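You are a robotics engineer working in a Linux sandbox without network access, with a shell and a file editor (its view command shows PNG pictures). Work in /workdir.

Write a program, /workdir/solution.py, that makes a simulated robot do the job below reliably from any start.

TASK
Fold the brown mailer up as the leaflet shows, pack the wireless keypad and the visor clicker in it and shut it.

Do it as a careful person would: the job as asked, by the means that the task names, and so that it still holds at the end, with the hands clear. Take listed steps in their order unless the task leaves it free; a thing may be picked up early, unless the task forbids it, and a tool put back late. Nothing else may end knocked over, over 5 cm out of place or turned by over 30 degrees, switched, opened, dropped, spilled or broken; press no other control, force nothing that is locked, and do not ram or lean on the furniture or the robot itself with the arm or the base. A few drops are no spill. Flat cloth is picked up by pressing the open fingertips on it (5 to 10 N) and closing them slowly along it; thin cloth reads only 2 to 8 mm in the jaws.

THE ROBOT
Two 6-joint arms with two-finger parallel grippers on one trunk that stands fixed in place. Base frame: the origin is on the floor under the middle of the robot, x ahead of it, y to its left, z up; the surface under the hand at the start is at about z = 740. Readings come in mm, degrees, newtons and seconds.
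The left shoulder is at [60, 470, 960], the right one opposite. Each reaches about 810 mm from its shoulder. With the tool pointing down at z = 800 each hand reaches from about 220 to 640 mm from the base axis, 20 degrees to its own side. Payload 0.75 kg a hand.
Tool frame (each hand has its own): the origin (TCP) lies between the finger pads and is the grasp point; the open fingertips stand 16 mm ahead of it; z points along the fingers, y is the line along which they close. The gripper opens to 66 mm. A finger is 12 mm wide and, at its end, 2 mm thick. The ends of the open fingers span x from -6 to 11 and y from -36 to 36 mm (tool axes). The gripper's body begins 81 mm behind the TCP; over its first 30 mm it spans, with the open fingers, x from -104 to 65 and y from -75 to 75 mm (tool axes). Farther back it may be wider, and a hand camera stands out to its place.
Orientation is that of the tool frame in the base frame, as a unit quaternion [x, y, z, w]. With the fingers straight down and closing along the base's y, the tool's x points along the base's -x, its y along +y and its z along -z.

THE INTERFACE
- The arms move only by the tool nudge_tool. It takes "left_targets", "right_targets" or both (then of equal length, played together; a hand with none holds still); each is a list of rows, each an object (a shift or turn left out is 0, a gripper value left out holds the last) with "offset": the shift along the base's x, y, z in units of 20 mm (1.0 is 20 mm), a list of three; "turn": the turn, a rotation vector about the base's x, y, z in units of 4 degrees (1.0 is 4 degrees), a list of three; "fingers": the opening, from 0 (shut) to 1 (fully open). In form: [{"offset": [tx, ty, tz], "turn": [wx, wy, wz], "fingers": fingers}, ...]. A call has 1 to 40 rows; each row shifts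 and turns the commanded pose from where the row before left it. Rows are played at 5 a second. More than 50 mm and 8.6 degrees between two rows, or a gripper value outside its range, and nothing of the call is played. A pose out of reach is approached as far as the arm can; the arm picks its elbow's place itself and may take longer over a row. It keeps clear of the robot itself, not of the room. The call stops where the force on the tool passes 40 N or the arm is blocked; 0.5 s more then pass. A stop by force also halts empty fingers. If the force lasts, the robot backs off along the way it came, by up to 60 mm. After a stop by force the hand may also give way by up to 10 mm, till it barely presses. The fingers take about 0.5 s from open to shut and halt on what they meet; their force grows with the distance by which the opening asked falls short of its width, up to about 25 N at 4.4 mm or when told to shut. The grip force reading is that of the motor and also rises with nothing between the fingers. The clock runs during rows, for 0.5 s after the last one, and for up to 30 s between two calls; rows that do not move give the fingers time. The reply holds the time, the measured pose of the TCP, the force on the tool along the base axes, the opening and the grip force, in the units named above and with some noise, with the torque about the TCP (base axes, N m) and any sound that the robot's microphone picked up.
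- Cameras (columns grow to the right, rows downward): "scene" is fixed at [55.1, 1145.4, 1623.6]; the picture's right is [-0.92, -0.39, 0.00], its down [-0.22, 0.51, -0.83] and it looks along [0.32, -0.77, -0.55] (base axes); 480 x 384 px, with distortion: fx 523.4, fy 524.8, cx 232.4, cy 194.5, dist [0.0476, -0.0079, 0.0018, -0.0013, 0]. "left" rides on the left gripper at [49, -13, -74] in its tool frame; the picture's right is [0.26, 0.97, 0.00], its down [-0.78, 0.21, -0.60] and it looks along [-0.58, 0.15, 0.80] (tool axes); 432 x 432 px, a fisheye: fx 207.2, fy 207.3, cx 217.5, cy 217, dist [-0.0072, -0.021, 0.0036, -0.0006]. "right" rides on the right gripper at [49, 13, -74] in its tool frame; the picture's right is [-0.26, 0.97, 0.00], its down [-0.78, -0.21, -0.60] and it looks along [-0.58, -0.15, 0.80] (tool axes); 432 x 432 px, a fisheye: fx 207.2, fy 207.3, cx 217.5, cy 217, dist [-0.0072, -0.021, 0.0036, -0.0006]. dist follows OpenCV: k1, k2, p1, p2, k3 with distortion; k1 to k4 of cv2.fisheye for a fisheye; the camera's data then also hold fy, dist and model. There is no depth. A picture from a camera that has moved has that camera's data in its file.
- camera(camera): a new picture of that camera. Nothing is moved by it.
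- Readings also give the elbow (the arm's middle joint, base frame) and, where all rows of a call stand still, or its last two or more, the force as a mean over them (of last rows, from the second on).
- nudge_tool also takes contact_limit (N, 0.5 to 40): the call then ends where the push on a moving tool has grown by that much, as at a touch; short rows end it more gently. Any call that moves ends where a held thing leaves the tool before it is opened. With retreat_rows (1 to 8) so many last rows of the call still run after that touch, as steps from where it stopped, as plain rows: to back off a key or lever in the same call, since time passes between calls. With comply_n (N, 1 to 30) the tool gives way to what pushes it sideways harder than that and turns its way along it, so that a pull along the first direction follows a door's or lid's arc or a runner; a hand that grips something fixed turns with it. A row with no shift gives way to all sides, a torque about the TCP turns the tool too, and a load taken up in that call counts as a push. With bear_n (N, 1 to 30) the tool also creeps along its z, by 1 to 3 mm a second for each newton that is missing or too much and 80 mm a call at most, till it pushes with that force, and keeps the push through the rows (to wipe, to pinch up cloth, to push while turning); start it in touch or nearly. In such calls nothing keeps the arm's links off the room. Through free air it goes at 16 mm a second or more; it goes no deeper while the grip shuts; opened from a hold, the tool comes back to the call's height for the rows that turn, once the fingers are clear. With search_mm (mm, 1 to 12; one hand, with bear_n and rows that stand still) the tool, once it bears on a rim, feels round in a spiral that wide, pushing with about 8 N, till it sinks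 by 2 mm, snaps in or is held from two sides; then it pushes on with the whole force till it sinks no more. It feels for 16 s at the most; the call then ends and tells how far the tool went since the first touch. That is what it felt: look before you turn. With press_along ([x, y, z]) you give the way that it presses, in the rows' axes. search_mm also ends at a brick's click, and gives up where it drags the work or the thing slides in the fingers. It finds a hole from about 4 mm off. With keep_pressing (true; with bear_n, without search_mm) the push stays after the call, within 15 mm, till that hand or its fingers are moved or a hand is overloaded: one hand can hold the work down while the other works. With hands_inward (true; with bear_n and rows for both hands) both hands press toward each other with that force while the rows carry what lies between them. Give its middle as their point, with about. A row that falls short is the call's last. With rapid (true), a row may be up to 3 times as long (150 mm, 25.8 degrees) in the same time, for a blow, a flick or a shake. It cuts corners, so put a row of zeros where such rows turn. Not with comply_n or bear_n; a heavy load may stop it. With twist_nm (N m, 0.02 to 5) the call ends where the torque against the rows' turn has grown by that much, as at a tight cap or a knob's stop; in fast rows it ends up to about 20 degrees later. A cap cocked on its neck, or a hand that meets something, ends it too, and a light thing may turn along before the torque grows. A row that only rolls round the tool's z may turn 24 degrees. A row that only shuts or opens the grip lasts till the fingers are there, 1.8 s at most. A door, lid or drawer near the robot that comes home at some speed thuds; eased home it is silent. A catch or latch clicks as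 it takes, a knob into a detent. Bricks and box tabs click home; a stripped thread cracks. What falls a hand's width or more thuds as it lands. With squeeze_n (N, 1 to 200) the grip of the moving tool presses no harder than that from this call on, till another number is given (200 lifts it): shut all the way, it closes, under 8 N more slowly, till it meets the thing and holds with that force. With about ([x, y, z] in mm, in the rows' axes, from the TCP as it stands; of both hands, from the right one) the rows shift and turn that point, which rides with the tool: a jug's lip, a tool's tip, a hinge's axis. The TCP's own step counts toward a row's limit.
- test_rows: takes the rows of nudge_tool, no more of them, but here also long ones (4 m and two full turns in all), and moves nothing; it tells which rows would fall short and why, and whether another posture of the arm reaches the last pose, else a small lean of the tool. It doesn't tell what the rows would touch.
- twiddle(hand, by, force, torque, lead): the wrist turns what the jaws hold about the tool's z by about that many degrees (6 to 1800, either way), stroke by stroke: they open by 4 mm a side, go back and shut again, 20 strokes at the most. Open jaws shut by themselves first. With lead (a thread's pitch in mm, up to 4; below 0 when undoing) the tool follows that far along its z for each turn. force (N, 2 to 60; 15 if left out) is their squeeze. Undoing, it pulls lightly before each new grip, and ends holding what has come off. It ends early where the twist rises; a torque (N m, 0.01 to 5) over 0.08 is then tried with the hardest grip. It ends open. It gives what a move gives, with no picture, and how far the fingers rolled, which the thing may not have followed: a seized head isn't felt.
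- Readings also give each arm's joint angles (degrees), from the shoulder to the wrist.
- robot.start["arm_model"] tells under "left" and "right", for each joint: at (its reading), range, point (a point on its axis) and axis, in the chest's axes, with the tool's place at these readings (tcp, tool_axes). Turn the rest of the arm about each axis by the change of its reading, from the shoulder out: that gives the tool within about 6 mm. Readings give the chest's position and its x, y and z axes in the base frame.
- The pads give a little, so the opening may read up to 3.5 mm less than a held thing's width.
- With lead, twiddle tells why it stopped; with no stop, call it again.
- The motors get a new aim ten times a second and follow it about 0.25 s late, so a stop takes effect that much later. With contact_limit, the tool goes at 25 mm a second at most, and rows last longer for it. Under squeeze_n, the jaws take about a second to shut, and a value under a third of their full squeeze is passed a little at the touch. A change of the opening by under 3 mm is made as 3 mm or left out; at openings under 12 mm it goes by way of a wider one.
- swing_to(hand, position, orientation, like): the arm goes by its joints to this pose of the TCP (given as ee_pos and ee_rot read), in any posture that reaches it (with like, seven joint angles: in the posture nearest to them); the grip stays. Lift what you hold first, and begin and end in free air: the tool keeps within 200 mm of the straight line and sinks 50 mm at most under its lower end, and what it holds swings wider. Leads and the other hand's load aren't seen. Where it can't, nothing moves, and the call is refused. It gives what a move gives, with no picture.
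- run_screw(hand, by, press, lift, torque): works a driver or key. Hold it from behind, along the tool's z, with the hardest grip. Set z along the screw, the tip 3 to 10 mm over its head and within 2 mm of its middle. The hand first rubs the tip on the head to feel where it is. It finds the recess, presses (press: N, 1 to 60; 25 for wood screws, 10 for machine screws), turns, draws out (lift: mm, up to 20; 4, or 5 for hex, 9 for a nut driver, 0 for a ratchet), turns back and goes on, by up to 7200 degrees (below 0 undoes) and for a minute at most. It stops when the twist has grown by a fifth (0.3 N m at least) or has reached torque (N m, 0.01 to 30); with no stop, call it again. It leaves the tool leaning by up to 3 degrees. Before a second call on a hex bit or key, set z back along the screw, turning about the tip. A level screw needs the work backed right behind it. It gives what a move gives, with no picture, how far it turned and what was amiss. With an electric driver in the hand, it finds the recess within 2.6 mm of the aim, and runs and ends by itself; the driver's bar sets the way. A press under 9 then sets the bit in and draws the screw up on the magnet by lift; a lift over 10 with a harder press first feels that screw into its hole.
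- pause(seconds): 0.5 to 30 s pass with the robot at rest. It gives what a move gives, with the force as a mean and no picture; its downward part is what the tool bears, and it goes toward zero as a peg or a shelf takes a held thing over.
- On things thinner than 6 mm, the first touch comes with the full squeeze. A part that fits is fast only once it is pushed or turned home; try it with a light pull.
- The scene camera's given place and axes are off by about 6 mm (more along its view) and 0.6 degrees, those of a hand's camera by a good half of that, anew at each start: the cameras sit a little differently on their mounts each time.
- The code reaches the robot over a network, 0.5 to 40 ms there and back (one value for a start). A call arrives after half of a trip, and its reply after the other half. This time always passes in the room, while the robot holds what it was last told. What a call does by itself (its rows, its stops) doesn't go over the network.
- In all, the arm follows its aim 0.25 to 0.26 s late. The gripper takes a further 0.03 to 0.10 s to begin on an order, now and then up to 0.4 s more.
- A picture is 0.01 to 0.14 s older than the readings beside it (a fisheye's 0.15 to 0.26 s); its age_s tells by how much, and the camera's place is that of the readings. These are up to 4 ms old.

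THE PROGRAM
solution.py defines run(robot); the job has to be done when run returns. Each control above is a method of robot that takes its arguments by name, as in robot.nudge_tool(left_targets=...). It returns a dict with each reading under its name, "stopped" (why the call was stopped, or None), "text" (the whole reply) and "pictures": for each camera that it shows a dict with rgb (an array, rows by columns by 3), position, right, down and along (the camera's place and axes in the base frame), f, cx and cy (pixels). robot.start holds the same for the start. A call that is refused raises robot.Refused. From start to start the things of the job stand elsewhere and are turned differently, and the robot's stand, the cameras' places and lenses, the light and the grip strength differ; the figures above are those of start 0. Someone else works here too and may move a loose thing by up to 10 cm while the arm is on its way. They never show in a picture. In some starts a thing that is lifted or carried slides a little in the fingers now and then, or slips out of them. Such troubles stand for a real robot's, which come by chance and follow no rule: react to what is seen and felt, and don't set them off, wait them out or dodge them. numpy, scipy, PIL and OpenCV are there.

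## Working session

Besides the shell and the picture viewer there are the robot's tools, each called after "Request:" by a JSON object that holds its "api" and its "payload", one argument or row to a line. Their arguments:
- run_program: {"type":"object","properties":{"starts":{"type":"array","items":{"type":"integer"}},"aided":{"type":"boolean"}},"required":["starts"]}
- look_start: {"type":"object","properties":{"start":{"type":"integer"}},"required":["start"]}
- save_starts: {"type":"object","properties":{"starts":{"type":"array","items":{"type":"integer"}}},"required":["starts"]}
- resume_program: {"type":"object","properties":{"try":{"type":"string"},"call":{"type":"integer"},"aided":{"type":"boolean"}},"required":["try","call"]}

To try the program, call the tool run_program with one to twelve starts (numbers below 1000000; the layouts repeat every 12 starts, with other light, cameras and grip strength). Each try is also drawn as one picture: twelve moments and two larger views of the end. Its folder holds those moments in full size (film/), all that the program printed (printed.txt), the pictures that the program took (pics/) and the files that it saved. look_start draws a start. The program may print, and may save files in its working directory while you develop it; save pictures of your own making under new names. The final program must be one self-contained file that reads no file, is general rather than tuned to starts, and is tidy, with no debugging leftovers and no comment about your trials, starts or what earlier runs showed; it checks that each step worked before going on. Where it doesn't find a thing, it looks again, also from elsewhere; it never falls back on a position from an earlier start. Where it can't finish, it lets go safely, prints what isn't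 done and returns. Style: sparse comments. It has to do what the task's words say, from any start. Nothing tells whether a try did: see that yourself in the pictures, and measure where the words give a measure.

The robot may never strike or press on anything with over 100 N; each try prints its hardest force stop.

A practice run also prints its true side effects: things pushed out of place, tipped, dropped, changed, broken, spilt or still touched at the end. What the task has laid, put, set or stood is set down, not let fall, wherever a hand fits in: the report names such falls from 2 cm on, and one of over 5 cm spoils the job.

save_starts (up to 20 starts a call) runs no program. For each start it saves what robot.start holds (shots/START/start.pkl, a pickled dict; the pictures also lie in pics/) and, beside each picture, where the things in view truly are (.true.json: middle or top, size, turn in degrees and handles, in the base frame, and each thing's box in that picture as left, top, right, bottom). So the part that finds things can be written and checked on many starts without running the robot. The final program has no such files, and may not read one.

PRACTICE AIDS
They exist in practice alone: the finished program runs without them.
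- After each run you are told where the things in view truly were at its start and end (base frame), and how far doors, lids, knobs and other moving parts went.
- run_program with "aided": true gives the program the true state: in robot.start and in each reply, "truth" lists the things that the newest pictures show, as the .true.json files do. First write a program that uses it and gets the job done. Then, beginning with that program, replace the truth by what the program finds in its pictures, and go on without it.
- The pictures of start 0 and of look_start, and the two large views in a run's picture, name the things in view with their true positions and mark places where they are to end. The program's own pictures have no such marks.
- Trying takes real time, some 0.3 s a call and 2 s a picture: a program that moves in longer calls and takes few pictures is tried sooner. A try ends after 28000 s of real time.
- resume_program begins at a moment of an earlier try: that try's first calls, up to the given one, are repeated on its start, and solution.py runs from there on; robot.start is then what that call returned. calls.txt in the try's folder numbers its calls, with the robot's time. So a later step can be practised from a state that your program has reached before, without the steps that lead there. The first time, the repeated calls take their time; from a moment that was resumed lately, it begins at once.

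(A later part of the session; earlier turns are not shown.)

```bash
cd /workdir && ls && wc -l src/*.py && cat src/l_fold.py
```

```text
dev
pics
runs
shots
solution.py
src
start0
tools_truth.py
v
   194 src/a_geom.py
    85 src/b_model.py
   138 src/c_fit.py
   269 src/d_arms.py
    45 src/e_calib.py
    96 src/f_shape.py
   124 src/g_world.py
   271 src/h_touch.py
   155 src/i_find.py
   144 src/j_look.py
   272 src/k_move.py
   294 src/l_fold.py
    97 src/m_pack.py
   164 src/m_shut.py
    86 src/z_run.py
  2434 total


# ------------------------------------------------------ folding the walls

CREEP = 8  # seconds for which a crease is held so that it keeps more of its bend


class Builder(Mover):
    """Steps two to five of the leaflet."""

    def __init__(self, hands):
        super().__init__(hands)
        self.bending, self.done = (), set()
        self.clicks = {}  # how many had been heard before each side wall was rolled

    def wait(self, seconds):
        self.hands.wait(seconds)

    def begin(self, hand, *creases):
        """Notes which creases a hand is about to bend, and brings the mailer back if it has drifted."""
        self.employ(hand)
        self.bending = [self.named(name) for name in creases]
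        for _ in range(2):
            if self.astray(self.spot):
                self.park(*HANDS)
                try:
                    self.move_to(self.spot)
                except Trouble as trouble:
                    print("The mailer stays where it is:", trouble)
                    break
        self.employ(hand)

    def move_to(self, target):
        """Slides the mailer, by a finished side wall if it has one."""
        H = self.hands
        if not self.locked:
            self.slide([between(self.M, target, t) for t in np.linspace(0, 1, 17)])
            return self.see()

        def grip(tilt, slant):
            return tip_at(np.array([85.0, -12, 44]), rot(1, tilt) @ rot(0, slant) @ lean(0, 180, -90))

        hand = min(self.locked, key=lambda h: SIDE[h] * self.M[1, 3])
        self.employ(hand)
        T = grip(*self.choose(hand, stances((0,), (12, 20, 28)), lambda *s: [(grip(*s), {})], 40.0))
        self.reach(hand, shifted(T, 30 * UP), 15 * UP, 40.0)
        self.go(hand, [T])
        if 6 < H.grip(hand, 0.0) < 16:
            H.joint_path(hand, [target @ inv(self.M) @ self.placed(T)])
            self.M = target
            self.go(hand, [shifted(T, 2 * UP), T])
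            H.settle(hand, 1.5, 2)
        H.grip(hand, 40.0)
        self.go(hand, [shifted(T, 55 * UP)])
        self.see()

    def lift(self, stroke, creases, high, tries=4):
        """Hooks a flap up till it stays off the table. Returns whether it does."""
        for _ in range(tries):
            self.hook(*stroke)
            self.see(*creases)
            if high():
                return True
            if self.astray(self.spot, 14, 4.5):
                raise Trouble("the mailer has slipped")
        return False

    def back_wall(self):
        H, hand, creases = self.hands, "right", ("back", "right back ear")
        self.begin(hand, *creases)
        if self.angle("back") < 64:
            self.hold(53, -33, 45, 89, 38)
            self.see()
            if self.angle("back") < 5.5 and not self.lift(BACK_HOOK, creases, lambda: self.angle("back") > 5.5):
                raise Trouble("the back wall does not lift")
            first = max(self.angle("back") - 20, 0)
            T, z = fork_pose(first, 66, 146, 44), 0.0
            self.reach(hand, shifted(T, 0 if first else 9 * UP), (25, 0, 0) if first else 40 * UP, 66.0)
            if not first:
                H.touch(hand)
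                z = max(self.fingertip(hand, -UP)[2], -3) + 1.5
            self.go(hand, [shifted(T, (z + 1) * UP)] + [shifted(fork_pose(first, 66, x, 44), z * UP) for x in (140, 72)], 5)
            for low, high, opening in ((first + 10, 70, 66), (70, 112, 9), (112, 130, 30)):
                H[hand].opening, angles = opening, np.linspace(low, high, 7)
                self.go(hand, [fork_pose(a, opening) for a in angles], 8, [arc_point(0, (0, 1, 0), a + 90, a / 18) for a in angles])
            self.wait(CREEP)
            T = fork_pose(75, 30)
            self.go(hand, [fork_pose(a, 30) for a in (115, 100, 85)] + [T, shifted(T, (0, 12, 0)), shifted(T, (80, 15, 35))])
            self.angles["back"] = 73.0
            self.see(*creases)
            self.let_go(self.holder)
        if self.angle("back") < 64:
            raise Trouble("the back wall does not stay up")

    def front_wall(self):
        hand, crease, way, stance = "right", (60, -HALF_Y, 0), (0, -1, 0), (-11, -90)
        creases = "front", "left front ear", "right front ear"
        self.begin(hand, *creases)
        if self.angle("front") < 14:
            self.hold(-50, -8, 43, -9, 228)
            self.see()
            if not self.lift(FRONT_HOOK, ["front"], lambda: self.angle("front") > 14):
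                raise Trouble("the front wall does not lift")
            self.let_go(self.holder)

        def opening(angle):
            return float(np.interp(angle, (100, 130), (66, 30)))

        def shove(angle):
            return shove_pose(crease, way, stance, angle, WALL, min(16, angle / 2.5), 14, opening(angle))

        if self.angle("front") < 78:
            self.begin(hand, *creases)
            self.hold(-15, 33, 30, 37, 140)
            self.see("front")
            forth, back = np.linspace(self.angle("front"), 160, 22), np.arange(160, 69, -10)
            self.reach(hand, shifted(shove(forth[0]), (0, -9, 0)), 30 * UP, 66.0)
            self.go(hand, [shove(a) for a in forth], 8, [arc_point(0, way, a + 90, min(a / 20, 6)) for a in forth], [opening(a) for a in forth])
            self.wait(CREEP)
            self.go(hand, [shove(a) for a in back] + [hook_pose(crease, way, stance, 75, 85, pitch=15)], 8, None, [opening(a) for a in back] + [66])
            self.angles.update(zip(creases, (95.0, -40.0, -40.0)))
            self.park(*HANDS)
            self.see(*creases, "back")
        if self.angle("front") < 78:
            raise Trouble("the front wall does not stay up")

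    def ear(self, name):
        hand, now = self.worker, self.mirrored(self.angles)

        def push(angle, *change):
            return ear_pose({**now, name: angle}, name, change)

        def face(angle):
            return unfold(np.eye(4), {**now, name: angle})[name][:3, 2]

        first = self.angle(name)
        change = self.choose(hand, stances((0, -8, -16, 8, -24), (0, -10, 10), (0, -20, 20, -45)),
                             lambda *c: [(push(a, *c), {name: a}) for a in (first, 50, 100, 142)], 0.0, [name], 1.0)
        self.reach(hand, shifted(push(first, *change), -7 * face(first)), np.array([18, 0, 28]) - 3 * face(first))
        angles = np.linspace(first, 142, 18)
        self.go(hand, [push(a, *change) for a in angles], 8, [face(a) * max(a, 0) / 45 for a in angles])
        self.wait(CREEP)
        self.go(hand, [push(a, *change) for a in np.linspace(142, 65, 8)] + [shifted(push(65, *change), (25, 0, 25))])
        self.angles[self.named(name)] = 84.0
        self.see(*EARS, name.split()[1])

    def ears(self, hand):
        self.park(*HANDS)
        self.begin(hand, *EARS, "back", "front")
        for name in EARS:
            if self.angle(name) < 78:
                self.hold_middle()
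                self.ear(name)
            if self.angle(name) < 70:
                raise Trouble(f"the {self.named(name)} does not stay in")

    def hold_middle(self):
        if not self.hands[self.holder].holding:
            self.hold(*((-23, -9, 11, 53, 143) if self.locked else (-18, -15, 24, 0, 177)), 20)
            self.see()

    def hold_wall(self):
        self.bear(self.holder, tip_at(np.array([-76.0, 0, 66]), lean(45, 0, -90)), 12, (-10, 0, 15))

    @property
    def side(self):
        return [self.angle(name) for name in SIDE_CREASES]

    def raise_side(self):
        """Lifts the side's flap and bends it up at its foot."""
        hand = self.worker
        if edge_height(self.side) < 14 and not self.lift(SIDE_HOOK, SIDE_CREASES, lambda: edge_height(self.side) > 14):
            raise Trouble(f"the {hand} side wall does not lift")
        first = np.interp(edge_height(self.side), [edge_height(row) for row in RAISE[:3]], (0, 1, 2))
        rows = [row_at(RAISE, u) for u in np.linspace(first + 0.2, 4, 16)]
        stance = self.choose(hand, stances((0, 10, -10), (90, -90)), lambda *s: [(curl_pose(*row, None, *s), side_angles(row)) for row in rows[::5]],
                             0.0, SIDE_CREASES, 1.0)
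        T = curl_pose(*self.side, 30, None, *stance)
        self.reach(hand, shifted(T, (9, 0, -2)), (12, 0, 30))
        self.go(hand, [T] + [curl_pose(*row, None, *stance) for row in rows], 6)
        self.wait(4)
        poses = [curl_pose(*row_at(RAISE, u), None, *stance) for u in np.linspace(4, 1.7, 8)]
        self.go(hand, poses + [shifted(poses[-1], (25, 0, 0))])
        self.angles.update(self.mirrored(side_angles((48, 4, 15))))
        self.see(*SIDE_CREASES, closely=True)

    def curl_side(self):
        """Bends the narrow top of the side wall, which would else stay straight."""
        H, hand = self.hands, self.worker
        stance = self.choose(hand, stances((0, 10, -10), (90, -90)), lambda *s: [(curl_pose(*row, 15, *s), side_angles(row)) for row in CURL],
                             0.0, SIDE_CREASES, 1.0)
        self.reach(hand, shifted(curl_pose(*self.side, 48, 15, *stance), -6 * inner_face(self.side)), (45, 0, 10))
        rows = [row_at(CURL, u) for u in np.linspace(np.clip((self.side[0] - 50) / 40, 0.1, 1), 4, 17)]
        self.go(hand, [curl_pose(*row, 15, *stance) for row in rows], 4, [inner_face(row) * (4 if i < 4 else 9) for i, row in enumerate(rows)])
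        self.snap('curl')  # DEV
        self.wait(CREEP)
        T = self.planned(H[hand].target)
        self.go(hand, [shifted(T, (12, 0, 12)), shifted(T, (60, 0, 25))], 5)
        self.angles.update(self.mirrored(side_angles((50, 34, 12))))
        self.done.add(hand + " top")
        self.park(*HANDS)
        self.see(*SIDE_CREASES, "back", "front", closely=True)

    def hold_upright(self):
        """Holds the mailer by its far back ear, which also pulls the back wall upright."""
        H, hand, R, first = self.hands, self.holder, lean(58, 15, 0), self.angle("back")
        T = ear_press_pose(first, R)
        self.reach(hand, shifted(T, 6 * UP), (-10, 0, 25))
        H.touch(hand)
        sunk = (at(self.planned(H[hand].T), TIP) - at(T, TIP))[2] * UP
        self.go(hand, [shifted(ear_press_pose(a, R), sunk) for a in np.linspace(first, 85.5, 8)], 4, [-f * UP for f in np.linspace(6, 9, 8)])
        self.angles.update(self.mirrored({"back": 87.0, "left back ear": 70.0}))

    def roll_side(self):
        """Rolls the inner wall over the ears and brings it against the outer one."""
        hand, (rise, top, inner) = self.worker, self.side
        if top + inner < 85:
            first = min(np.interp(sum(self.side) + 15, ROLL[:, :3].sum(1), np.arange(len(ROLL))), 1.9)
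            rows = [(*self.side, 14, 40)] + [row_at(ROLL, u) for u in np.linspace(first, 5, 18)[1:]]
            back = -28 * inner_face(self.side) + 15 * UP
        else:  # a wall that has sprung back is first pushed upright from outside
            rows = [(a, top, inner - 14, 12 + 0.8 * (90 - a), slack) for a, slack in zip(np.linspace(rise, 90, 7), (12, 2, 0, 0, -1, -2, -3))]
            rows += list(np.linspace(rows[-1], ROLL[-1], 7)[1:])
            back = -45 * roll_pose(*rows[0])[0][:3, 2]
        poses, openings = zip(*[roll_pose(*row) for row in rows])
        self.reach(hand, shifted(poses[0], 0.3 * back), 0.7 * back, openings[0])
        self.go(hand, poses, 6, None, openings)
        self.wait(CREEP)
        self.snap('u5')  # DEV
        T, wide, openings = poses[-1], openings[-1], np.linspace(openings[-1], 11, 7)[1:]
        out = T[:3, 1] * np.sign(T[0, 1])
        self.go(hand, [shifted(T, out * (wide - o) / 2) for o in openings], 3, [-4 * UP] * 6, openings)

    def seat_side(self, clicks):
        """Pinches the wall flat and strokes it downward till its tabs click into their slots."""
        H, hand = self.hands, self.worker
        for _ in range(3):
            width = H.grip(hand, 0.0)
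            self.snap('close')  # DEV
            if not 11.5 < width < 25:
                break
            H.grip(hand, width + 7)
            T = self.planned(H[hand].T)
            self.go(hand, [shifted(T, (0, 0, max(18 - at(T, TIP)[2], -9)))], 3, [-3 * UP])
        T = self.planned(H[hand].T)
        for share, squeeze in ((0.4, 10), (0.7, 15), (1, 200)):
            if H.clicks == clicks and width < 25:
                H.grip(hand, 0.0, squeeze_n=squeeze)
                self.go(hand, [shifted(T, share * (7 - at(T, TIP)[2]) * UP)], 3, [(-2, 0, -min(squeeze, 22))])
                self.wait(1)
                self.snap(f'S{squeeze}')  # DEV
                H.press(hand, 0)
        H.grip(hand, min(width + 32, 66), squeeze_n=200)
        self.go(hand, [shifted(T, 70 * UP)])

    def pinch_side(self):
        """Takes a side wall that is rolled in already between the fingers."""
        T = tip_at(np.array([HALF_X - 4, -8, 30]), rot(0, 12) @ lean(0, 180, -90))
        self.reach(self.worker, shifted(T, (-8, 0, 45)), 15 * UP, 66.0)
        self.go(self.worker, [shifted(T, (-8, 0, 0))])
        self.go(self.worker, [T], 2, None, [20.0])

    def side_wall(self, hand):
        H = self.hands
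        if self.locked and self.angles[hand + " outer"] < 33:
            self.ears(hand)  # holding the mailer by an ear turns that out, where it would jam the wall
        self.begin(hand, *SIDE_CREASES, "back")
        if hand not in self.locked:
            for tries in range(3):
                if self.side[0] < 33:
                    self.hold_middle()
                    self.raise_side()
            if self.side[0] < 33:
                raise Trouble(f"the {hand} side wall does not stay up")
            if hand + " top" not in self.done:
                if self.locked:
                    self.park(self.holder)
                self.hold_wall() if self.locked else self.hold_middle()
                self.curl_side()
            self.hold_wall() if self.locked else self.hold_upright()
            clicks = self.clicks.setdefault(hand, H.clicks)
            self.roll_side() if sum(self.side) < 225 else self.pinch_side()
            self.seat_side(clicks)
            self.angles.update(self.mirrored(side_angles((90, 82, 98) if H.clicks > clicks else (90, 72, 108))))
            self.see(*SIDE_CREASES, closely=H.clicks == clicks, unsure=H.clicks == clicks)
            if H.clicks == clicks or self.side[0] < 66:
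                raise Trouble(f"the {hand} side wall does not lock")
            self.locked += (hand,)
        self.bear(hand, tip_at(np.array([76.0, 0, 67]), lean(45, 180, 90)), 15, (10, 0, 15))
        H.press(hand, 27)
        self.wait(1)
        self.angles.update(self.mirrored({**side_angles((90, 93, 87)), **dict.fromkeys(EARS, 90.0)}))
        self.park(*HANDS)
        self.see("back", "front")
```

```bash
cd /workdir && cat src/h_touch.py
```

```text
# ------------------------------------------------------ touching the card
# Strokes are planned in the mailer's frame as if the right hand worked and the left one held.

def finger_tip(R, opening, way):
    """The pad's end of the finger that stands farthest along a way."""
    return TIP + (0, opening / 2 * np.sign(R[:, 1] @ way), 0)


def arc_point(crease, way, angle, r):
    return np.asarray(crease, float) + r * (cos(angle) * np.asarray(way, float) + sin(angle) * UP)


def row_at(table, u):
    return [np.interp(u, np.arange(len(table)), column) for column in table.T]


class Folder(World):
    """Reaching for the card, holding it and pushing it."""

    worker, holder = "right", "left"

    def employ(self, hand):
        self.worker, self.holder = hand, OTHER[hand]

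    @property
    def frame(self):
        return self.M @ np.diag([SIDE[self.worker], 1, 1, 1])

    def placed(self, T):
        return self.frame @ T @ np.diag([1, SIDE[self.worker], 1, 1])

    def planned(self, T):
        return inv(self.frame) @ T @ np.diag([1, SIDE[self.worker], 1, 1])

    def named(self, name):
        side, _, rest = name.partition(" ")
        return OTHER[side] + " " + rest if rest and self.worker == "left" else name

    def mirrored(self, angles):
        return {self.named(name): angle for name, angle in angles.items()}

    def angle(self, name):
        return self.angles.get(self.named(name), 0.0)

    def rate(self, hand, steps, opening=0.0, touch=(), room=None):
        """The least clearance along steps of (pose, crease angles); the fingers may meet the touched panels."""
        arm, room, worst, last = self.hands[hand], room or self.room(hand), FAR, None
        touch = [self.named(name) for name in touch]
        path = [arm.solve(self.placed(T), 3) for T, _ in steps]
        for q, (_, angles) in zip(path, steps):
            if q is None or last is not None and np.abs(q - last).max() > 170:
                return -np.inf
            parts, frames, last = arm_parts(arm, q, opening), self.frames(**self.mirrored(angles)), q
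            worst = min(worst, room(parts), gap_to(parts[:2], card_points(frames, touch)) + 3,
                        gap_to(parts[2:7], card_points(frames)) - 3, q[4], 1.5 * (163 - q[2]), 3 * (q[2] - 17))
        return worst

    def choose(self, hand, options, plan, opening=0.0, touch=(), enough=3.0):
        """The first option whose plan leaves enough room, or else the roomiest."""
        room, best, most = self.room(hand), None, -7.0
        for option in options:
            gap = self.rate(hand, plan(*option), opening, touch, room)
            if gap > most:
                best, most = option, gap
            if gap >= enough:
                break
        if best is None:
            raise Trouble(f"the {hand} hand has no room")
        if best != options[0] or most < enough: print('  choose', hand, best, round(most, 1))  # DEV
        return best

    def reach(self, hand, T, back, opening=0.0):
        """Brings a hand exactly to a pose, from a little way back."""
        H = self.hands
        if H[hand].opening != opening:
            if H.grip(hand, opening) > opening + 1.7 and not opening:
                raise Trouble(f"the {hand} hand has caught something")
        self.travel(hand, H.joint_path(hand, [self.placed(shifted(T, back))])[0])
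        H.move(hand, self.placed(T), 8)
        H.settle(hand)

    def go(self, hand, poses, step=8.0, forces=None, openings=None, brace=0.0):
        """Moves through poses, with a force exerted and an opening at each. The other hand may brace against it."""
        H, path, extras = self.hands, [], [np.r_[self.hands[hand].push, self.hands[hand].opening]]
        for i, T in enumerate(poses):
            line = H.line(hand, self.placed(T), step, path[-1] if path else None)
            path += line
            extra = np.r_[self.frame[:3, :3] @ (np.zeros(3) if forces is None else forces[i]),
                          H[hand].opening if openings is None else openings[i]]
            extras += list(np.linspace(extras[-1], extra, len(line) + 1)[1:])
        extras = np.array(extras[1:])
        paths, pushes, mate = {hand: H.joint_path(hand, path)}, {hand: extras[:, :3]}, H[OTHER[hand]]
        if brace:
            paths[mate.hand], pushes[mate.hand] = [mate.goal] * len(path), mate.push * UP - brace * extras[:, :3] * (1, 1, 0)
        H.run(paths, 1, pushes, openings={hand: extras[:, 3]})

    def trace(self, hand, poses, openings=None, most=16.0):
        """Moves through poses one by one, pushing as hard as it takes to keep up with them."""
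        arm = self.hands[hand]
        force = self.frame[:3, :3].T @ arm.push
        for i, T in enumerate(poses):
            for _ in range(3):
                arm.goal, arm.way = arm.q, np.zeros(6)
                self.go(hand, [T], 20, [force], openings and [openings[i]])
                miss = at(arm.target, TIP) - at(arm.T, TIP)
                force = force + 0.6 * self.frame[:3, :3].T @ arm.stiffness() @ miss
                force *= min(1, most / (norm(force) + 1e-9))
                if norm(miss) < 3.5:
                    break
            if norm(miss) > 14:
                raise Trouble(f"the {hand} hand is held back")
            if _ == 2: print('   trace', i, self.frame[:3, :3].T @ miss, force)  # DEV

    def bear(self, hand, T, newtons, back=(0, 0, 30)):
        """Sets the shut fingers on something and presses down."""
        self.reach(hand, shifted(T, 5 * UP), back)
        if not self.hands.touch(hand):
            raise Trouble(f"the {hand} hand does not feel what it is to press")
        self.hands.press(hand, newtons, True)

    def hold(self, x, y, tilt, toward, roll, newtons=19, shifts=((0, 0),), later=()):
        """Holds the mailer down by its floor, clear of where its flaps are now and will be later."""
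        def plan(shift, *stance):
            return [(tip_against(np.array([x + shift[0], y + shift[1], CARD]), -UP, lean(*stance)), angles) for angles in ({}, *later)]

        options = stances(shifts, (tilt, tilt + 5, tilt - 5), (toward, toward - 10, toward + 10), (roll, roll - 15, roll + 15))
        self.bear(self.holder, plan(*self.choose(self.holder, options, plan, 0.0, ["floor"]))[0][0], newtons)

    def let_go(self, hand):
        self.hands.press(hand, 0)
        self.hands.move(hand, shifted(self.hands[hand].target, 25 * UP), 8)

    def park(self, *hands):
        for hand in sorted(hands, key=lambda h: self.hands[h].push.any()):
            if self.hands[hand].push.any():
                self.let_go(hand)
            self.look_from(hand, self.lookout(hand))

    def look_from(self, hand, q):
        arm = self.hands[hand]
        if np.abs(arm.goal - q).max() > 4 or arm.lost:
            self.travel(hand, q, still=1)
        if arm.opening < 66 and not arm.load:
            self.hands.grip(hand, 66.0)

    def fingertip(self, hand, way):
        T = self.planned(self.hands[hand].T)
        return at(T, finger_tip(T[:3, :3], self.hands[hand].opening, way))

    def hook(self, crease, way, length, top, stance, preload):
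        """Lifts a flap off the table by the friction of a pad on its edge, briskly as it creeps, and lets it go again."""
        H, hand, way = self.hands, self.worker, np.asarray(way, float)
        self.reach(hand, hook_pose(crease, way, stance, 0, length + 4, 7), 35 * UP, 66.0)
        down = 6 * UP * H.touch(hand, most=14)
        z = max(self.fingertip(hand, way)[2], -4)
        toward = (self.fingertip(self.holder, way) - self.fingertip(hand, way)) * (1, 1, 0)
        skew = toward / abs(toward @ way) + way  # a push straight at the holding hand does not turn the mailer
        self.go(hand, [hook_pose(crease, way, stance, 0, r, z) for r in (length + 1, length - 2)], 2,
                [-down - 3 * way, -down + 15 * (skew - way)], brace=0.4)
        r = np.clip((self.fingertip(hand, way) - crease) @ way, length - 6, length + 2)
        angles = np.r_[np.degrees(np.array([0, 1.5, 3]) / length), np.linspace(350 / length, top, 8)]
        loads = [np.interp(a, (0, 8, 25, 60), (14, preload, preload, 0.45 * preload)) for a in angles]
        self.go(hand, [hook_pose(crease, way, stance, a, r, z) for a in angles], 16,
                [arc_point(0, way, a, -f) + f * cos(a) * skew + arc_point(0, way, a + 90, a / 18) for a, f in zip(angles, loads)], brace=0.5)
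        p = self.fingertip(hand, way) - crease; print(f'  hook z {z:.1f} in {r - length:.1f} up {np.hypot(p @ way, p[2] - z) - length:.1f}', down[2])  # DEV
        T = hook_pose(crease, way, stance, 30, length + 26, z, 10)
        self.go(hand, [hook_pose(crease, way, stance, top, length + 7, z), T, shifted(T, 45 * UP)], brace=1.0)


FINGERS = surface([(Solid(*FINGER.slices, step=2.0), T) for _, T in hand_parts(np.eye(4), 0)[:2]])


def behind(angles, name, xy, R):
    """The pose in which the shut fingers, their tip at a place of the blank, meet a panel's outer face."""
    F = unfold(np.eye(4), angles)[name]
    T = tip_at(at(F, (*xy, 0)), R)
    P = at(inv(F) @ T, FINGERS)
    return shifted(T, -F[:3, 2] * P[depth_in(PANELS[name][3], P[:, :2]) > 0, 2].max(initial=0))


def behind_edge(angle, length, pitch, depth):
    """The angle and radius of a fingertip whose face, at a pitch, bears on a flap's edge."""
    slant = min(angle + pitch, 90)
    r, lag = length - 3 - depth * sin(slant), depth * cos(slant) + CARD / 2
    return angle - heading((r, lag)), np.hypot(r, lag)


def shove_pose(crease, way, stance, angle, length, pitch=14.0, depth=14.0, opening=66.0):
    """The open hand with its outer finger behind a flap's edge."""
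    return hook_pose(crease, way, stance, *behind_edge(angle, length, pitch, depth), CARD / 2, pitch, opening)


def hook_pose(crease, way, stance, angle, r, z=0.0, pitch=None, opening=66.0):
    """The open hand with its outer fingertip on an arc round a crease. A stance is a lean along the crease and a roll."""
    sideways, roll = stance
    pitch = 9 + 0.35 * min(angle, 32) if pitch is None else pitch
    R = turn(np.cross(UP, way) * pitch) @ turn(np.multiply(way, sideways)) @ lean(0, heading(np.negative(way)), roll)
    return tip_at(arc_point(crease, way, angle, r) + z * UP, R, finger_tip(R, opening, way))


# The back wall's angle: the fork's slope against it, its slant toward the lid and how far its roll trails.
FORK = np.array([(0, 30, 0, 0), (10, 30, 0, 9), (20, 27, 0, 6), (40, 20, 8, 5), (60, 10, 14, 5), (70, 3, 18, 2),
                 (85, -6, 21, 0), (105, -8, 22, 3), (112, -8, 23, 7), (132, -13, 28, 33)], float)


def fork_pose(angle, opening=66.0, x=74.0, r=45.0):
    """The right hand, coming from the side, with one finger under the back wall."""
    slope, slant, trail = [np.interp(angle, FORK[:, 0], column) for column in FORK.T[1:]]
    along, face, across = [arc_point(0, (0, 1, 0), angle + a, 1) for a in (0, 90, 90 - trail)]
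    R = aim(-cos(slope) * (sin(slant) * along + (cos(slant), 0, 0)) - sin(slope) * face, across)
    return tip_at(r * along - CARD / 2 * face + (x, HALF_Y, CARD / 2), R, finger_tip(R, opening, -face))


# An ear's angle, and the tilt, heading and roll of the finger that pushes it.
EARS = {"right back ear": np.array([(0, 52, 175, 40), (145, 46, 158, 40)], float),
        "right front ear": np.array([(-45, 28, 198, 66), (30, 50, 177, 66)], float)}


def ear_pose(angles, name, change):
    stance = [np.interp(angles[name], EARS[name][:, 0], column) for column in EARS[name].T[1:]]
    return behind(angles, name, (123, 76.5 if "back" in name else -76.5), lean(*np.add(stance, change)))


SIDE_CREASES = ("right outer", "right top", "right inner")

# The side wall's three creases, the tool's tilt, and the room left behind the outer wall.
RAISE = np.array([(0, 2, 10, 30), (15, 6, 25, 30), (45, 6, 25, 33), (70, 6, 25, 36), (90, 6, 25, 40)], float)
CURL = np.array([(50, 2, 18, 48), (90, 4, 22, 45), (91, 14, 32, 42), (90, 45, 35, 38), (75, 70, 35, 34)], float)
ROLL = np.array([(50, 42, 18, 14, 40), (68, 55, 30, 14, 22), (88, 75, 32, 12, 1), (90, 86, 36, 6, -3),
                 (90, 88, 48, 0, -3), (90, 90, 56, -5, 1)], float)


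def side_angles(row):
    return dict(zip(SIDE_CREASES, row))


def edge_height(row):
    return np.dot((60.8, 7, 58.7), sin(np.cumsum(row[:3])))


def inner_face(row):
    return arc_point(0, (1, 0, 0), sum(row[:3]) + 90, 1)


def curl_pose(rise, top, inner, tilt, r=None, slant=0.0, roll=90.0, y=0.0):
    """The shut hand with its leading finger on the inner wall: on its face at a radius, or else behind its edge."""
    F, R = unfold(np.eye(4), side_angles((rise, top, inner)))["right inner"], rot(1, tilt) @ rot(0, slant) @ lean(0, 180, roll)
    out = R[:, 1] * np.sign(R[0, 1])
    if r:
        lead = at(F, (156.3 + r, y, 0))
    else:
        lead = arc_point(at(F, (156.3, y, CARD / 2)), (1, 0, 0), *behind_edge(rise + top + inner, 58.7, tilt - 21, 13))
    lead += out * 2 * (out @ F[:3, 2] < 0)
    lead[2] = max(lead[2], 5)
    return tip_at(lead, R)


def roll_pose(rise, top, inner, tilt, slack, r=48.0, slant=12.0, y=-8.0):
    """The pose and opening with one finger on the inner wall and the other behind the outer one."""
    T, F = curl_pose(rise, top, inner, tilt, r, slant, -90, y), unfold(np.eye(4), side_angles([rise]))["right outer"]
    out = T[:3, 1] * np.sign(T[0, 1])
    opening = np.clip((F[:3, 3] - at(T, TIP)) @ F[:3, 2] / min(out @ F[:3, 2], -0.01) + slack, 0, 64)
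    return shifted(T, out * opening / 2), opening


def ear_press_pose(back, R, r=40.0):
    """The shut fingers lying across the sloping edge of the far back ear."""
    edge = at(unfold(np.eye(4), {"back": back, "left back ear": 88})["left back ear"], (-85 - r, 132 - 0.625 * r, CARD / 2))
    return tip_at(edge + 5.5 * UP, R, TIP - (0, 0, 12))
```

```bash
cd /workdir && cat src/m_shut.py src/z_run.py src/m_pack.py
```

```text
# ------------------------------------------- the wings, the tuck and the lid

def twist_pose(lid, tuck, slant, r=27.0, depth=25.0):
    """The right hand, coming from the side, with the tuck between its fingers."""
    F = unfold(np.eye(4), {"back": 90, "lid": lid, "tuck": tuck})["tuck"]
    return F @ tip_at(np.array([72 - depth, 227 + r, CARD / 2]), aim((-cos(slant), -sin(slant), 0), (0, 0, -1)))


# The lid's and the tuck's angle, the tool's slant to the front and to the side, and the gap from its rear finger to the lid.
CLOSE = np.array([(0, 65, 0, 34, 30), (8, 85, 0, 32, 16), (20, 100, 2, 28, 10), (38, 113, 9, 23, 6), (58, 116, 21, 18, 3),
                  (71, 108, 29, 16, 0)], float)
SHUT_X = -20.0


def tip_corner(R):
    return np.array([8.0 if R[2, 0] < 0 else -3.0, 0, 16])


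def corner_pose(lid, tuck, slant, pitch, gap, more=0.0, roll=0.0, r=31.0):
    """The pose and opening astride the tuck's crease, with one fingertip on the tuck and the other toward the lid."""
    F, across = unfold(np.eye(4), {"back": 90, "lid": lid, "tuck": tuck}), rot(0, slant)[:, 1]
    tip, face, R = at(F["tuck"], (SHUT_X, 227 + r, 0)), F["lid"][:3, 2], rot(0, slant) @ lean(pitch + more, 180, roll)
    opening = min((F["lid"][:3, 3] - tip) @ face / (across @ face) + gap, 66)
    return tip_at(tip + across * opening / 2, R, tip_corner(R)), opening


def lid_pose(lid, slant, opening, r, more=0.0, roll=0.0):
    """The hand with its rear fingertip on the lid."""
    R = rot(0, slant) @ lean(CLOSE[-1, 3] + more, 180, roll)
    tip = at(unfold(np.eye(4), {"back": 90, "lid": lid})["lid"], (SHUT_X, 117.5 + r, 0))
    return tip_at(tip - rot(0, slant)[:, 1] * opening / 2, R, tip_corner(R))


class Shutter(Packer):
    """Steps six and seven of the leaflet."""

    def hold_box(self, hand, *creases):
        """Frees a hand to work on the lid while the other holds the floor beside the items."""
        self.begin(hand, "lid", *creases)
        if not self.hands[self.holder].holding:
            self.park(*HANDS)
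            place = {"right": (35, -19, 30, 14, 193), "left": (-32, -16, 4, 90, 180)}[hand]
            self.hold(*place, 16, [(SIDE[hand] * x, y) for x, y in ((0, 0), (6, -3), (-5, 6), (13, -8))], [{"tuck": 116}] * ("tuck" in creases))
            self.see("lid", *creases)

    def tuck(self):
        H, hand, top = self.hands, "right", 116
        if self.angle("tuck") > 52:
            return
        self.hold_box(hand, "tuck")
        lid, first = self.angle("lid"), self.angle("tuck")
        slant, = self.choose(hand, stances((25, 18, 32, 10)), lambda s: [(twist_pose(0, a, s), {"tuck": a}) for a in (first, 60, top)], 3.0, ["tuck"])
        T = twist_pose(lid, first, slant)
        self.reach(hand, T @ pose((0, 0, -42)), (15, 0, 0), 40.0)
        self.go(hand, [T])
        print('  tuck grip', H.grip(hand, 0.0))  # DEV
        self.go(hand, [twist_pose(lid * (1 - t), first + t * (top - first), slant) for t in np.linspace(0.1, 1, 14)])
        self.snap('twisted')  # DEV
        self.wait(CREEP)
        self.go(hand, [twist_pose(0, a, slant) for a in np.linspace(top, 68, 7)])
        H.grip(hand, 30.0)
        self.go(hand, [twist_pose(0, 68, slant) @ pose((0, 0, -55))])
        self.angles.update(lid=0.0, tuck=64.0)
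        self.see("lid", "tuck")
        if self.angle("tuck") <= 52:
            raise Trouble("the tuck does not stay bent")

    def wing(self, hand):
        name, top = "right wing", 151
        if hand + " wing" in self.done:
            return
        self.hold_box(hand, name)
        now, first = self.mirrored(self.angles), self.angle(name)

        def push(angle, *change):
            R = lean(*np.add((70, 206 - 0.3 * angle, 82), change))
            return behind({**now, name: angle}, name, (118, 166), R)

        def face(angle):
            return unfold(np.eye(4), {**now, name: angle})[name][:3, 2]

        change = self.choose(hand, stances((0, -10, -20, 8), (0, -10, 10), (0, -30, 30)),
                             lambda *c: [(push(a, *c), {name: a}) for a in (first, 50, 100, top)], 0.0, [name])
        self.reach(hand, shifted(push(first, *change), -9 * face(first)), np.array([30, 0, 0]) - 3 * face(first))
        angles = np.linspace(first, top, 20)
        self.go(hand, [push(a, *change) for a in angles], 8, [face(a) * min(a / 15, 4) for a in angles])
        self.snap('wing')  # DEV
        self.wait(CREEP)
        self.go(hand, [push(a, *change) for a in np.linspace(top, 62, 9)] + [shifted(push(62, *change), (30, 0, 0))])
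        self.angles[self.named(name)] = 90.0
        self.see(name, "lid", closely=True)
        if self.angle(name) < 84:
            raise Trouble(f"the {hand} wing does not stay bent")
        self.done.add(hand + " wing")

    def back_up(self):
        """Sets the holding hand's fingers behind the back wall, so that the box cannot slide away."""
        def plan(x, *stance):
            return [(behind({"back": 90}, "back", (x, HALF_Y + 42), lean(*stance)), {})]

        options = stances((-35, -45), (63, 55, 72), (-30, -24, -18), (-45, 45, 0))
        T = plan(*self.choose(self.holder, options, plan, 0.0, ["back"]))[0][0]
        self.reach(self.holder, shifted(T, (0, 7, 0)), (-15, 12, 12))
        self.go(self.holder, [shifted(T, (0, 1, 0))])

    def check_wings(self, lid, tuck):
        """A wing that lands on its wall keeps the lid from following the hand; both are then bent anew."""
        M = self.M
        self.angles.update(lid=lid, tuck=tuck)
        self.see("lid", "tuck", parked=False)
        if self.angle("lid") < lid - 13:
            self.done -= {"left wing", "right wing"}
            raise Trouble("a wing catches on its wall")
        self.M = M

    def close(self):
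        """Guides the tuck in behind the front wall with one finger, then presses the lid home with the other."""
        H, hand = self.hands, self.worker
        table = CLOSE.copy()
        table[0, 1] = self.angle("tuck")
        table[:, 0] = np.maximum(table[:, 0], self.angle("lid"))
        table[1:, 2:4] = [[np.interp(lid, CLOSE[:, 0], column) for column in CLOSE.T[2:4]] for lid in table[1:, 0]]
        rows = [row_at(table, u) for u in np.linspace(0, 5, 21)]

        def plan(*stance):
            return [(corner_pose(*row, *stance)[0], {"lid": row[0], "tuck": row[1]}) for row in rows[::4]]

        stance = self.choose(hand, stances((0, 7, -7), (0, 180)), plan, 44.0, ["lid", "tuck"], 0.0)
        poses, openings = zip(*[corner_pose(*row, *stance) for row in rows])
        self.reach(hand, shifted(poses[0], 8 * UP), 20 * UP, openings[0])
        self.trace(hand, poses[:15], openings[:15])
        self.check_wings(*rows[14][:2])
        self.trace(hand, poses[15:], openings[15:])
        self.snap('shut')  # DEV
        lid, _, slant = rows[-1][:3]
        tip = at(poses[-1], tip_corner(poses[-1][:3, :3])) + rot(0, slant)[:, 1] * openings[-1] / 2
        r = norm(tip[1:] - (HALF_Y, WALL + CARD / 2))
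        rows = np.linspace((lid, slant, openings[-1]), (lid + 5, 0, 66), 6)[1:]
        self.trace(hand, [lid_pose(*row, r, *stance) for row in rows], list(rows[:, 2]))
        self.snap('handed')  # DEV
        self.trace(hand, [lid_pose(a, 0, 66, r, *stance) for a in np.linspace(lid + 8, 94, 4)], most=12)
        self.snap('pressed')  # DEV
        if at(self.planned(H[hand].T), TIP)[2] > WALL + 8:
            raise Trouble("the lid does not go down")
        self.wait(12)
        self.go(hand, [shifted(self.planned(H[hand].target), 70 * UP)])
        self.angles.update(lid=90.0, tuck=90.0)

    def shut(self):
        for hand in HANDS:
            self.wing(hand)
        self.park(*HANDS)
        self.begin("left" if self.spot[1, 3] > -25 else "right", "lid", "tuck")
        self.see("lid", "tuck")
        self.back_up()
        self.close()
        self.go(self.holder, [shifted(self.planned(self.hands[self.holder].target), (-15, 20, 25))])
        self.park(*HANDS)
        self.wait(10)
        self.see("lid", "tuck", closely=True, unsure=True)
        if self.angle("lid") < 78:
            raise Trouble("the lid does not stay shut")


# ----------------------------------------------------------- the whole job

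class Job(Shutter):
    """The steps in their order, each tried again if it fails."""

    def steps(self):
        return [("find the things", self.survey),
                ("bring the mailer within reach", self.make_room),
                ("raise the back wall", self.back_wall),
                ("raise the front wall", self.front_wall),
                ("turn the left ears in", self.ears, "left"),
                ("turn the right ears in", self.ears, "right"),
                ("roll the right side wall in", self.side_wall, "right"),
                ("roll the left side wall in", self.side_wall, "left"),
                ("bring the box near", self.bring_near),
                ("pack the clicker", self.pack, "clicker"),
                ("pack the keypad", self.pack, "keypad"),
                ("fold the left wing", self.wing, "left"),
                ("fold the tuck", self.tuck),
                ("fold the right wing", self.wing, "right"),
                ("shut the lid", self.shut)]

    def back_off(self, hand):
        """Lets go of the card and draws a hand back the roomiest way."""
        H, arm = self.hands, self.hands[hand]
        H.press(hand, 0)
        pinching = not arm.load and arm.opening < arm.width - 1
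        H.grip(hand, min(arm.width + 25, 66) if pinching else arm.opening, squeeze_n=200)
        room, card, T = self.room(hand), card_points(self.frames()), arm.target

        def gap(way):
            path = [arm.solve(shifted(T, far * way)) for far in (12, 25, 50)]
            return -np.inf if any(q is None for q in path) else sum(min(room(p), gap_to(p, card)) for p in (arm_parts(arm, q) for q in path))

        ways = [unit(a * UP - b * T[:3, 2] + c * SIDE[hand] * self.M[:3, 0]) for a, b, c in ((0, 1, 0), (1, 1, 0), (1, 0, 0), (1, 1, 1), (0.3, 0, 1))]
        H.move(hand, shifted(T, 50 * max(ways, key=gap)), 8)

    def recover(self):
        """Frees the hands, whatever they were doing, and looks at the mailer anew."""
        H = self.hands
        if self.table is None:
            return
        for hand in sorted(HANDS, key=lambda h: h != self.worker):
            if H[hand].target[2, 3] < TABLE + 200 or gap_to(arm_parts(H[hand], H[hand].goal), card_points(self.frames())) < 15:
                self.back_off(hand)
        creases = [self.named(name) for name in self.bending]
        if self.spot is not None:
            try:
                self.see(*creases, unsure=True, parked=False)
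            except Trouble as trouble:
                print("Looking again:", trouble)
        for hand in HANDS:
            if H[hand].load:
                self.put_down(hand)
        self.park(*HANDS)
        if self.spot is not None:
            self.see(*creases, closely=True, unsure=True)

    def attempt(self, what, step, *args):
        """Returns whether a step could be done."""
        for tries in range(6):
            try:
                if tries:
                    self.recover()
                step(*args)
                return True
            except (Trouble, self.hands.robot.Refused) as trouble:
                print(f"Trying to {what}: {trouble}")
                self.failed(trouble)  # DEV
        return False

    def work(self):
        steps = self.steps()
        while steps and self.attempt(*steps[0]):
            del steps[0]
        if steps:
            self.attempt("let go", self.recover)
            print("Not done:", "; ".join(what for what, *_ in steps))
        else:
            print("The keypad and the clicker are packed and the mailer is shut.")


def run(robot):
    Job(Hands(robot)).work()


# ----------------------------------------------------------------- packing
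# The upright lid leaves room for the hand only if it leans to the front and sets an item down toward the back.
# The items end side by side, clear of where the wings and the tuck come down.

# An item's middle, its slant, the height of its lower edge, and how far to the right of its middle it is held.
PACKING = {"clicker": (-30, 10, 18.5, 6, 0), "keypad": (6, 30, 26, 3, 17)}


def packing_pose(name, hand):
    (x, y, slant, lift, _), half = PACKING[name], ITEMS[name][0][0] / 2
    return pose((x, y - half, CARD + lift), rot(0, slant)) @ pose((0, half, 0), rot(2, 90 * SIDE[hand]))


def nudge_pose(x, y, z):
    """The shut fingers inside the box, turned so that the hand clears both the lid and the front wall."""
    return tip_at(np.array([x, y, z]), lean(np.interp(y, (-20, 50), (6, 35)), 90, 180))


class Packer(Builder):
    """Putting the items into the box."""

    def bring_near(self):
        """Slides the box to where both hands reach round its lid."""
        corners = np.c_[PANELS["floor"][3], np.zeros(4)]

        def cost(xy):
            overhang = 8 - self.on_top(at(on_table(*xy, -90), corners)).min()
            return norm((xy[0] - 340, 0.7 * (xy[1] + 5))) + 3 * max(overhang, 0)

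        self.spot, self.bending = on_table(*min(product(range(340, 400, 5), range(-40, 30, 5)), key=cost), -90), ()
        for _ in range(3):
            if self.astray(self.spot, 10, 3):
                self.move_to(self.spot)

    def put_in(self, name):
        """Carries an item into the box and lets go of it there. Returns the hand."""
        H, hand = self.hands, nearer_hand(self.whereabouts(name))
        along, out = -SIDE[hand] * PACKING[name][4], rot(0, PACKING[name][2]) @ UP
        self.park(OTHER[hand])
        shape = self.pick(name, hand, stances((0, 180), (0, 12, -12), (0, 8, -8), (along,), (8.0,)))
        T = packing_pose(name, hand) @ grip_pose(name, 0, shape[1], 0, along, 8.0)
        if self.carry(hand, name, self.M @ shifted(T, 85 * out)):
            H.settle(hand, 2.0, 3)
            self.see(parked=False)
            H.move(hand, self.M @ shifted(T, 22 * out), 8)
            H.settle(hand, 1.0, 3)
            H.move(hand, self.M @ T, 4)
            H.grip(hand, ITEMS[name][0][0] + 4.0)
            H[hand].load = []
            H.move(hand, self.M @ shifted(T, 25 * out), 5)
            H.move(hand, self.M @ shifted(T, 85 * out))
        return hand

    def see_inside(self, name, hand):
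        """Looks for an item in the box, from more than one place if need be. Returns whether it is there."""
        H = self.hands
        self.contents.pop(name, None)
        H.grip(hand, 66.0)
        for aside in (None, (0, 0, 15), (25, -10, 25), (-25, -10, 25)):
            if aside:
                self.travel(hand, H.joint_path(hand, [self.M @ shifted(nudge_pose(PACKING[name][0], 0, 95), aside)])[0])
            self.see(parked=False)
            place = find_item(name, [H.look(hand)], self.M[:2, 3], 90, CARD)
            place = None if place is None else inv(self.M) @ shifted(on_table(*place), CARD * UP)
            if place is not None and abs(place[0, 3]) < HALF_X and abs(place[1, 3]) < HALF_Y:
                self.contents[name] = place
                return True
        return False

    def shove(self, hand, x, first, last, back):
        """Sweeps the shut fingers along the floor, toward the front or the back."""
        self.park(OTHER[hand])
        self.employ(hand)
        x *= SIDE[hand]
        self.reach(hand, nudge_pose(x, first, 28), back)
        self.go(hand, [nudge_pose(x, y, 11) for y in np.linspace(first, last, 6)], 4)
        self.go(hand, [nudge_pose(x, last + 7 * np.sign(first - last), 20), nudge_pose(x, -4, 95)])

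    def pack(self, name):
        hand = "left" if name == "clicker" else "right"
        self.begin(hand)
        if name in self.obstacles or not self.see_inside(name, hand):
            if not self.see_inside(name, self.put_in(name)):
                raise Trouble(f"the {name} is not in the box")
        for _ in range(2):
            x, y = self.contents[name][:2, 3]
            print('  packed', name, x, y)  # DEV
            if name == "clicker" and y > -18:
                self.shove(hand, x, min(y + 37, 48), 2.5, rot(0, 32) @ (0, 0, 60))
            elif name == "keypad" and 5 < y < 25:
                self.shove(hand, max(x, 23), y - 37, 2, 60 * UP)
            else:
                break
            if not self.see_inside(name, hand):
                raise Trouble(f"the {name} is not to be seen in the box")
```

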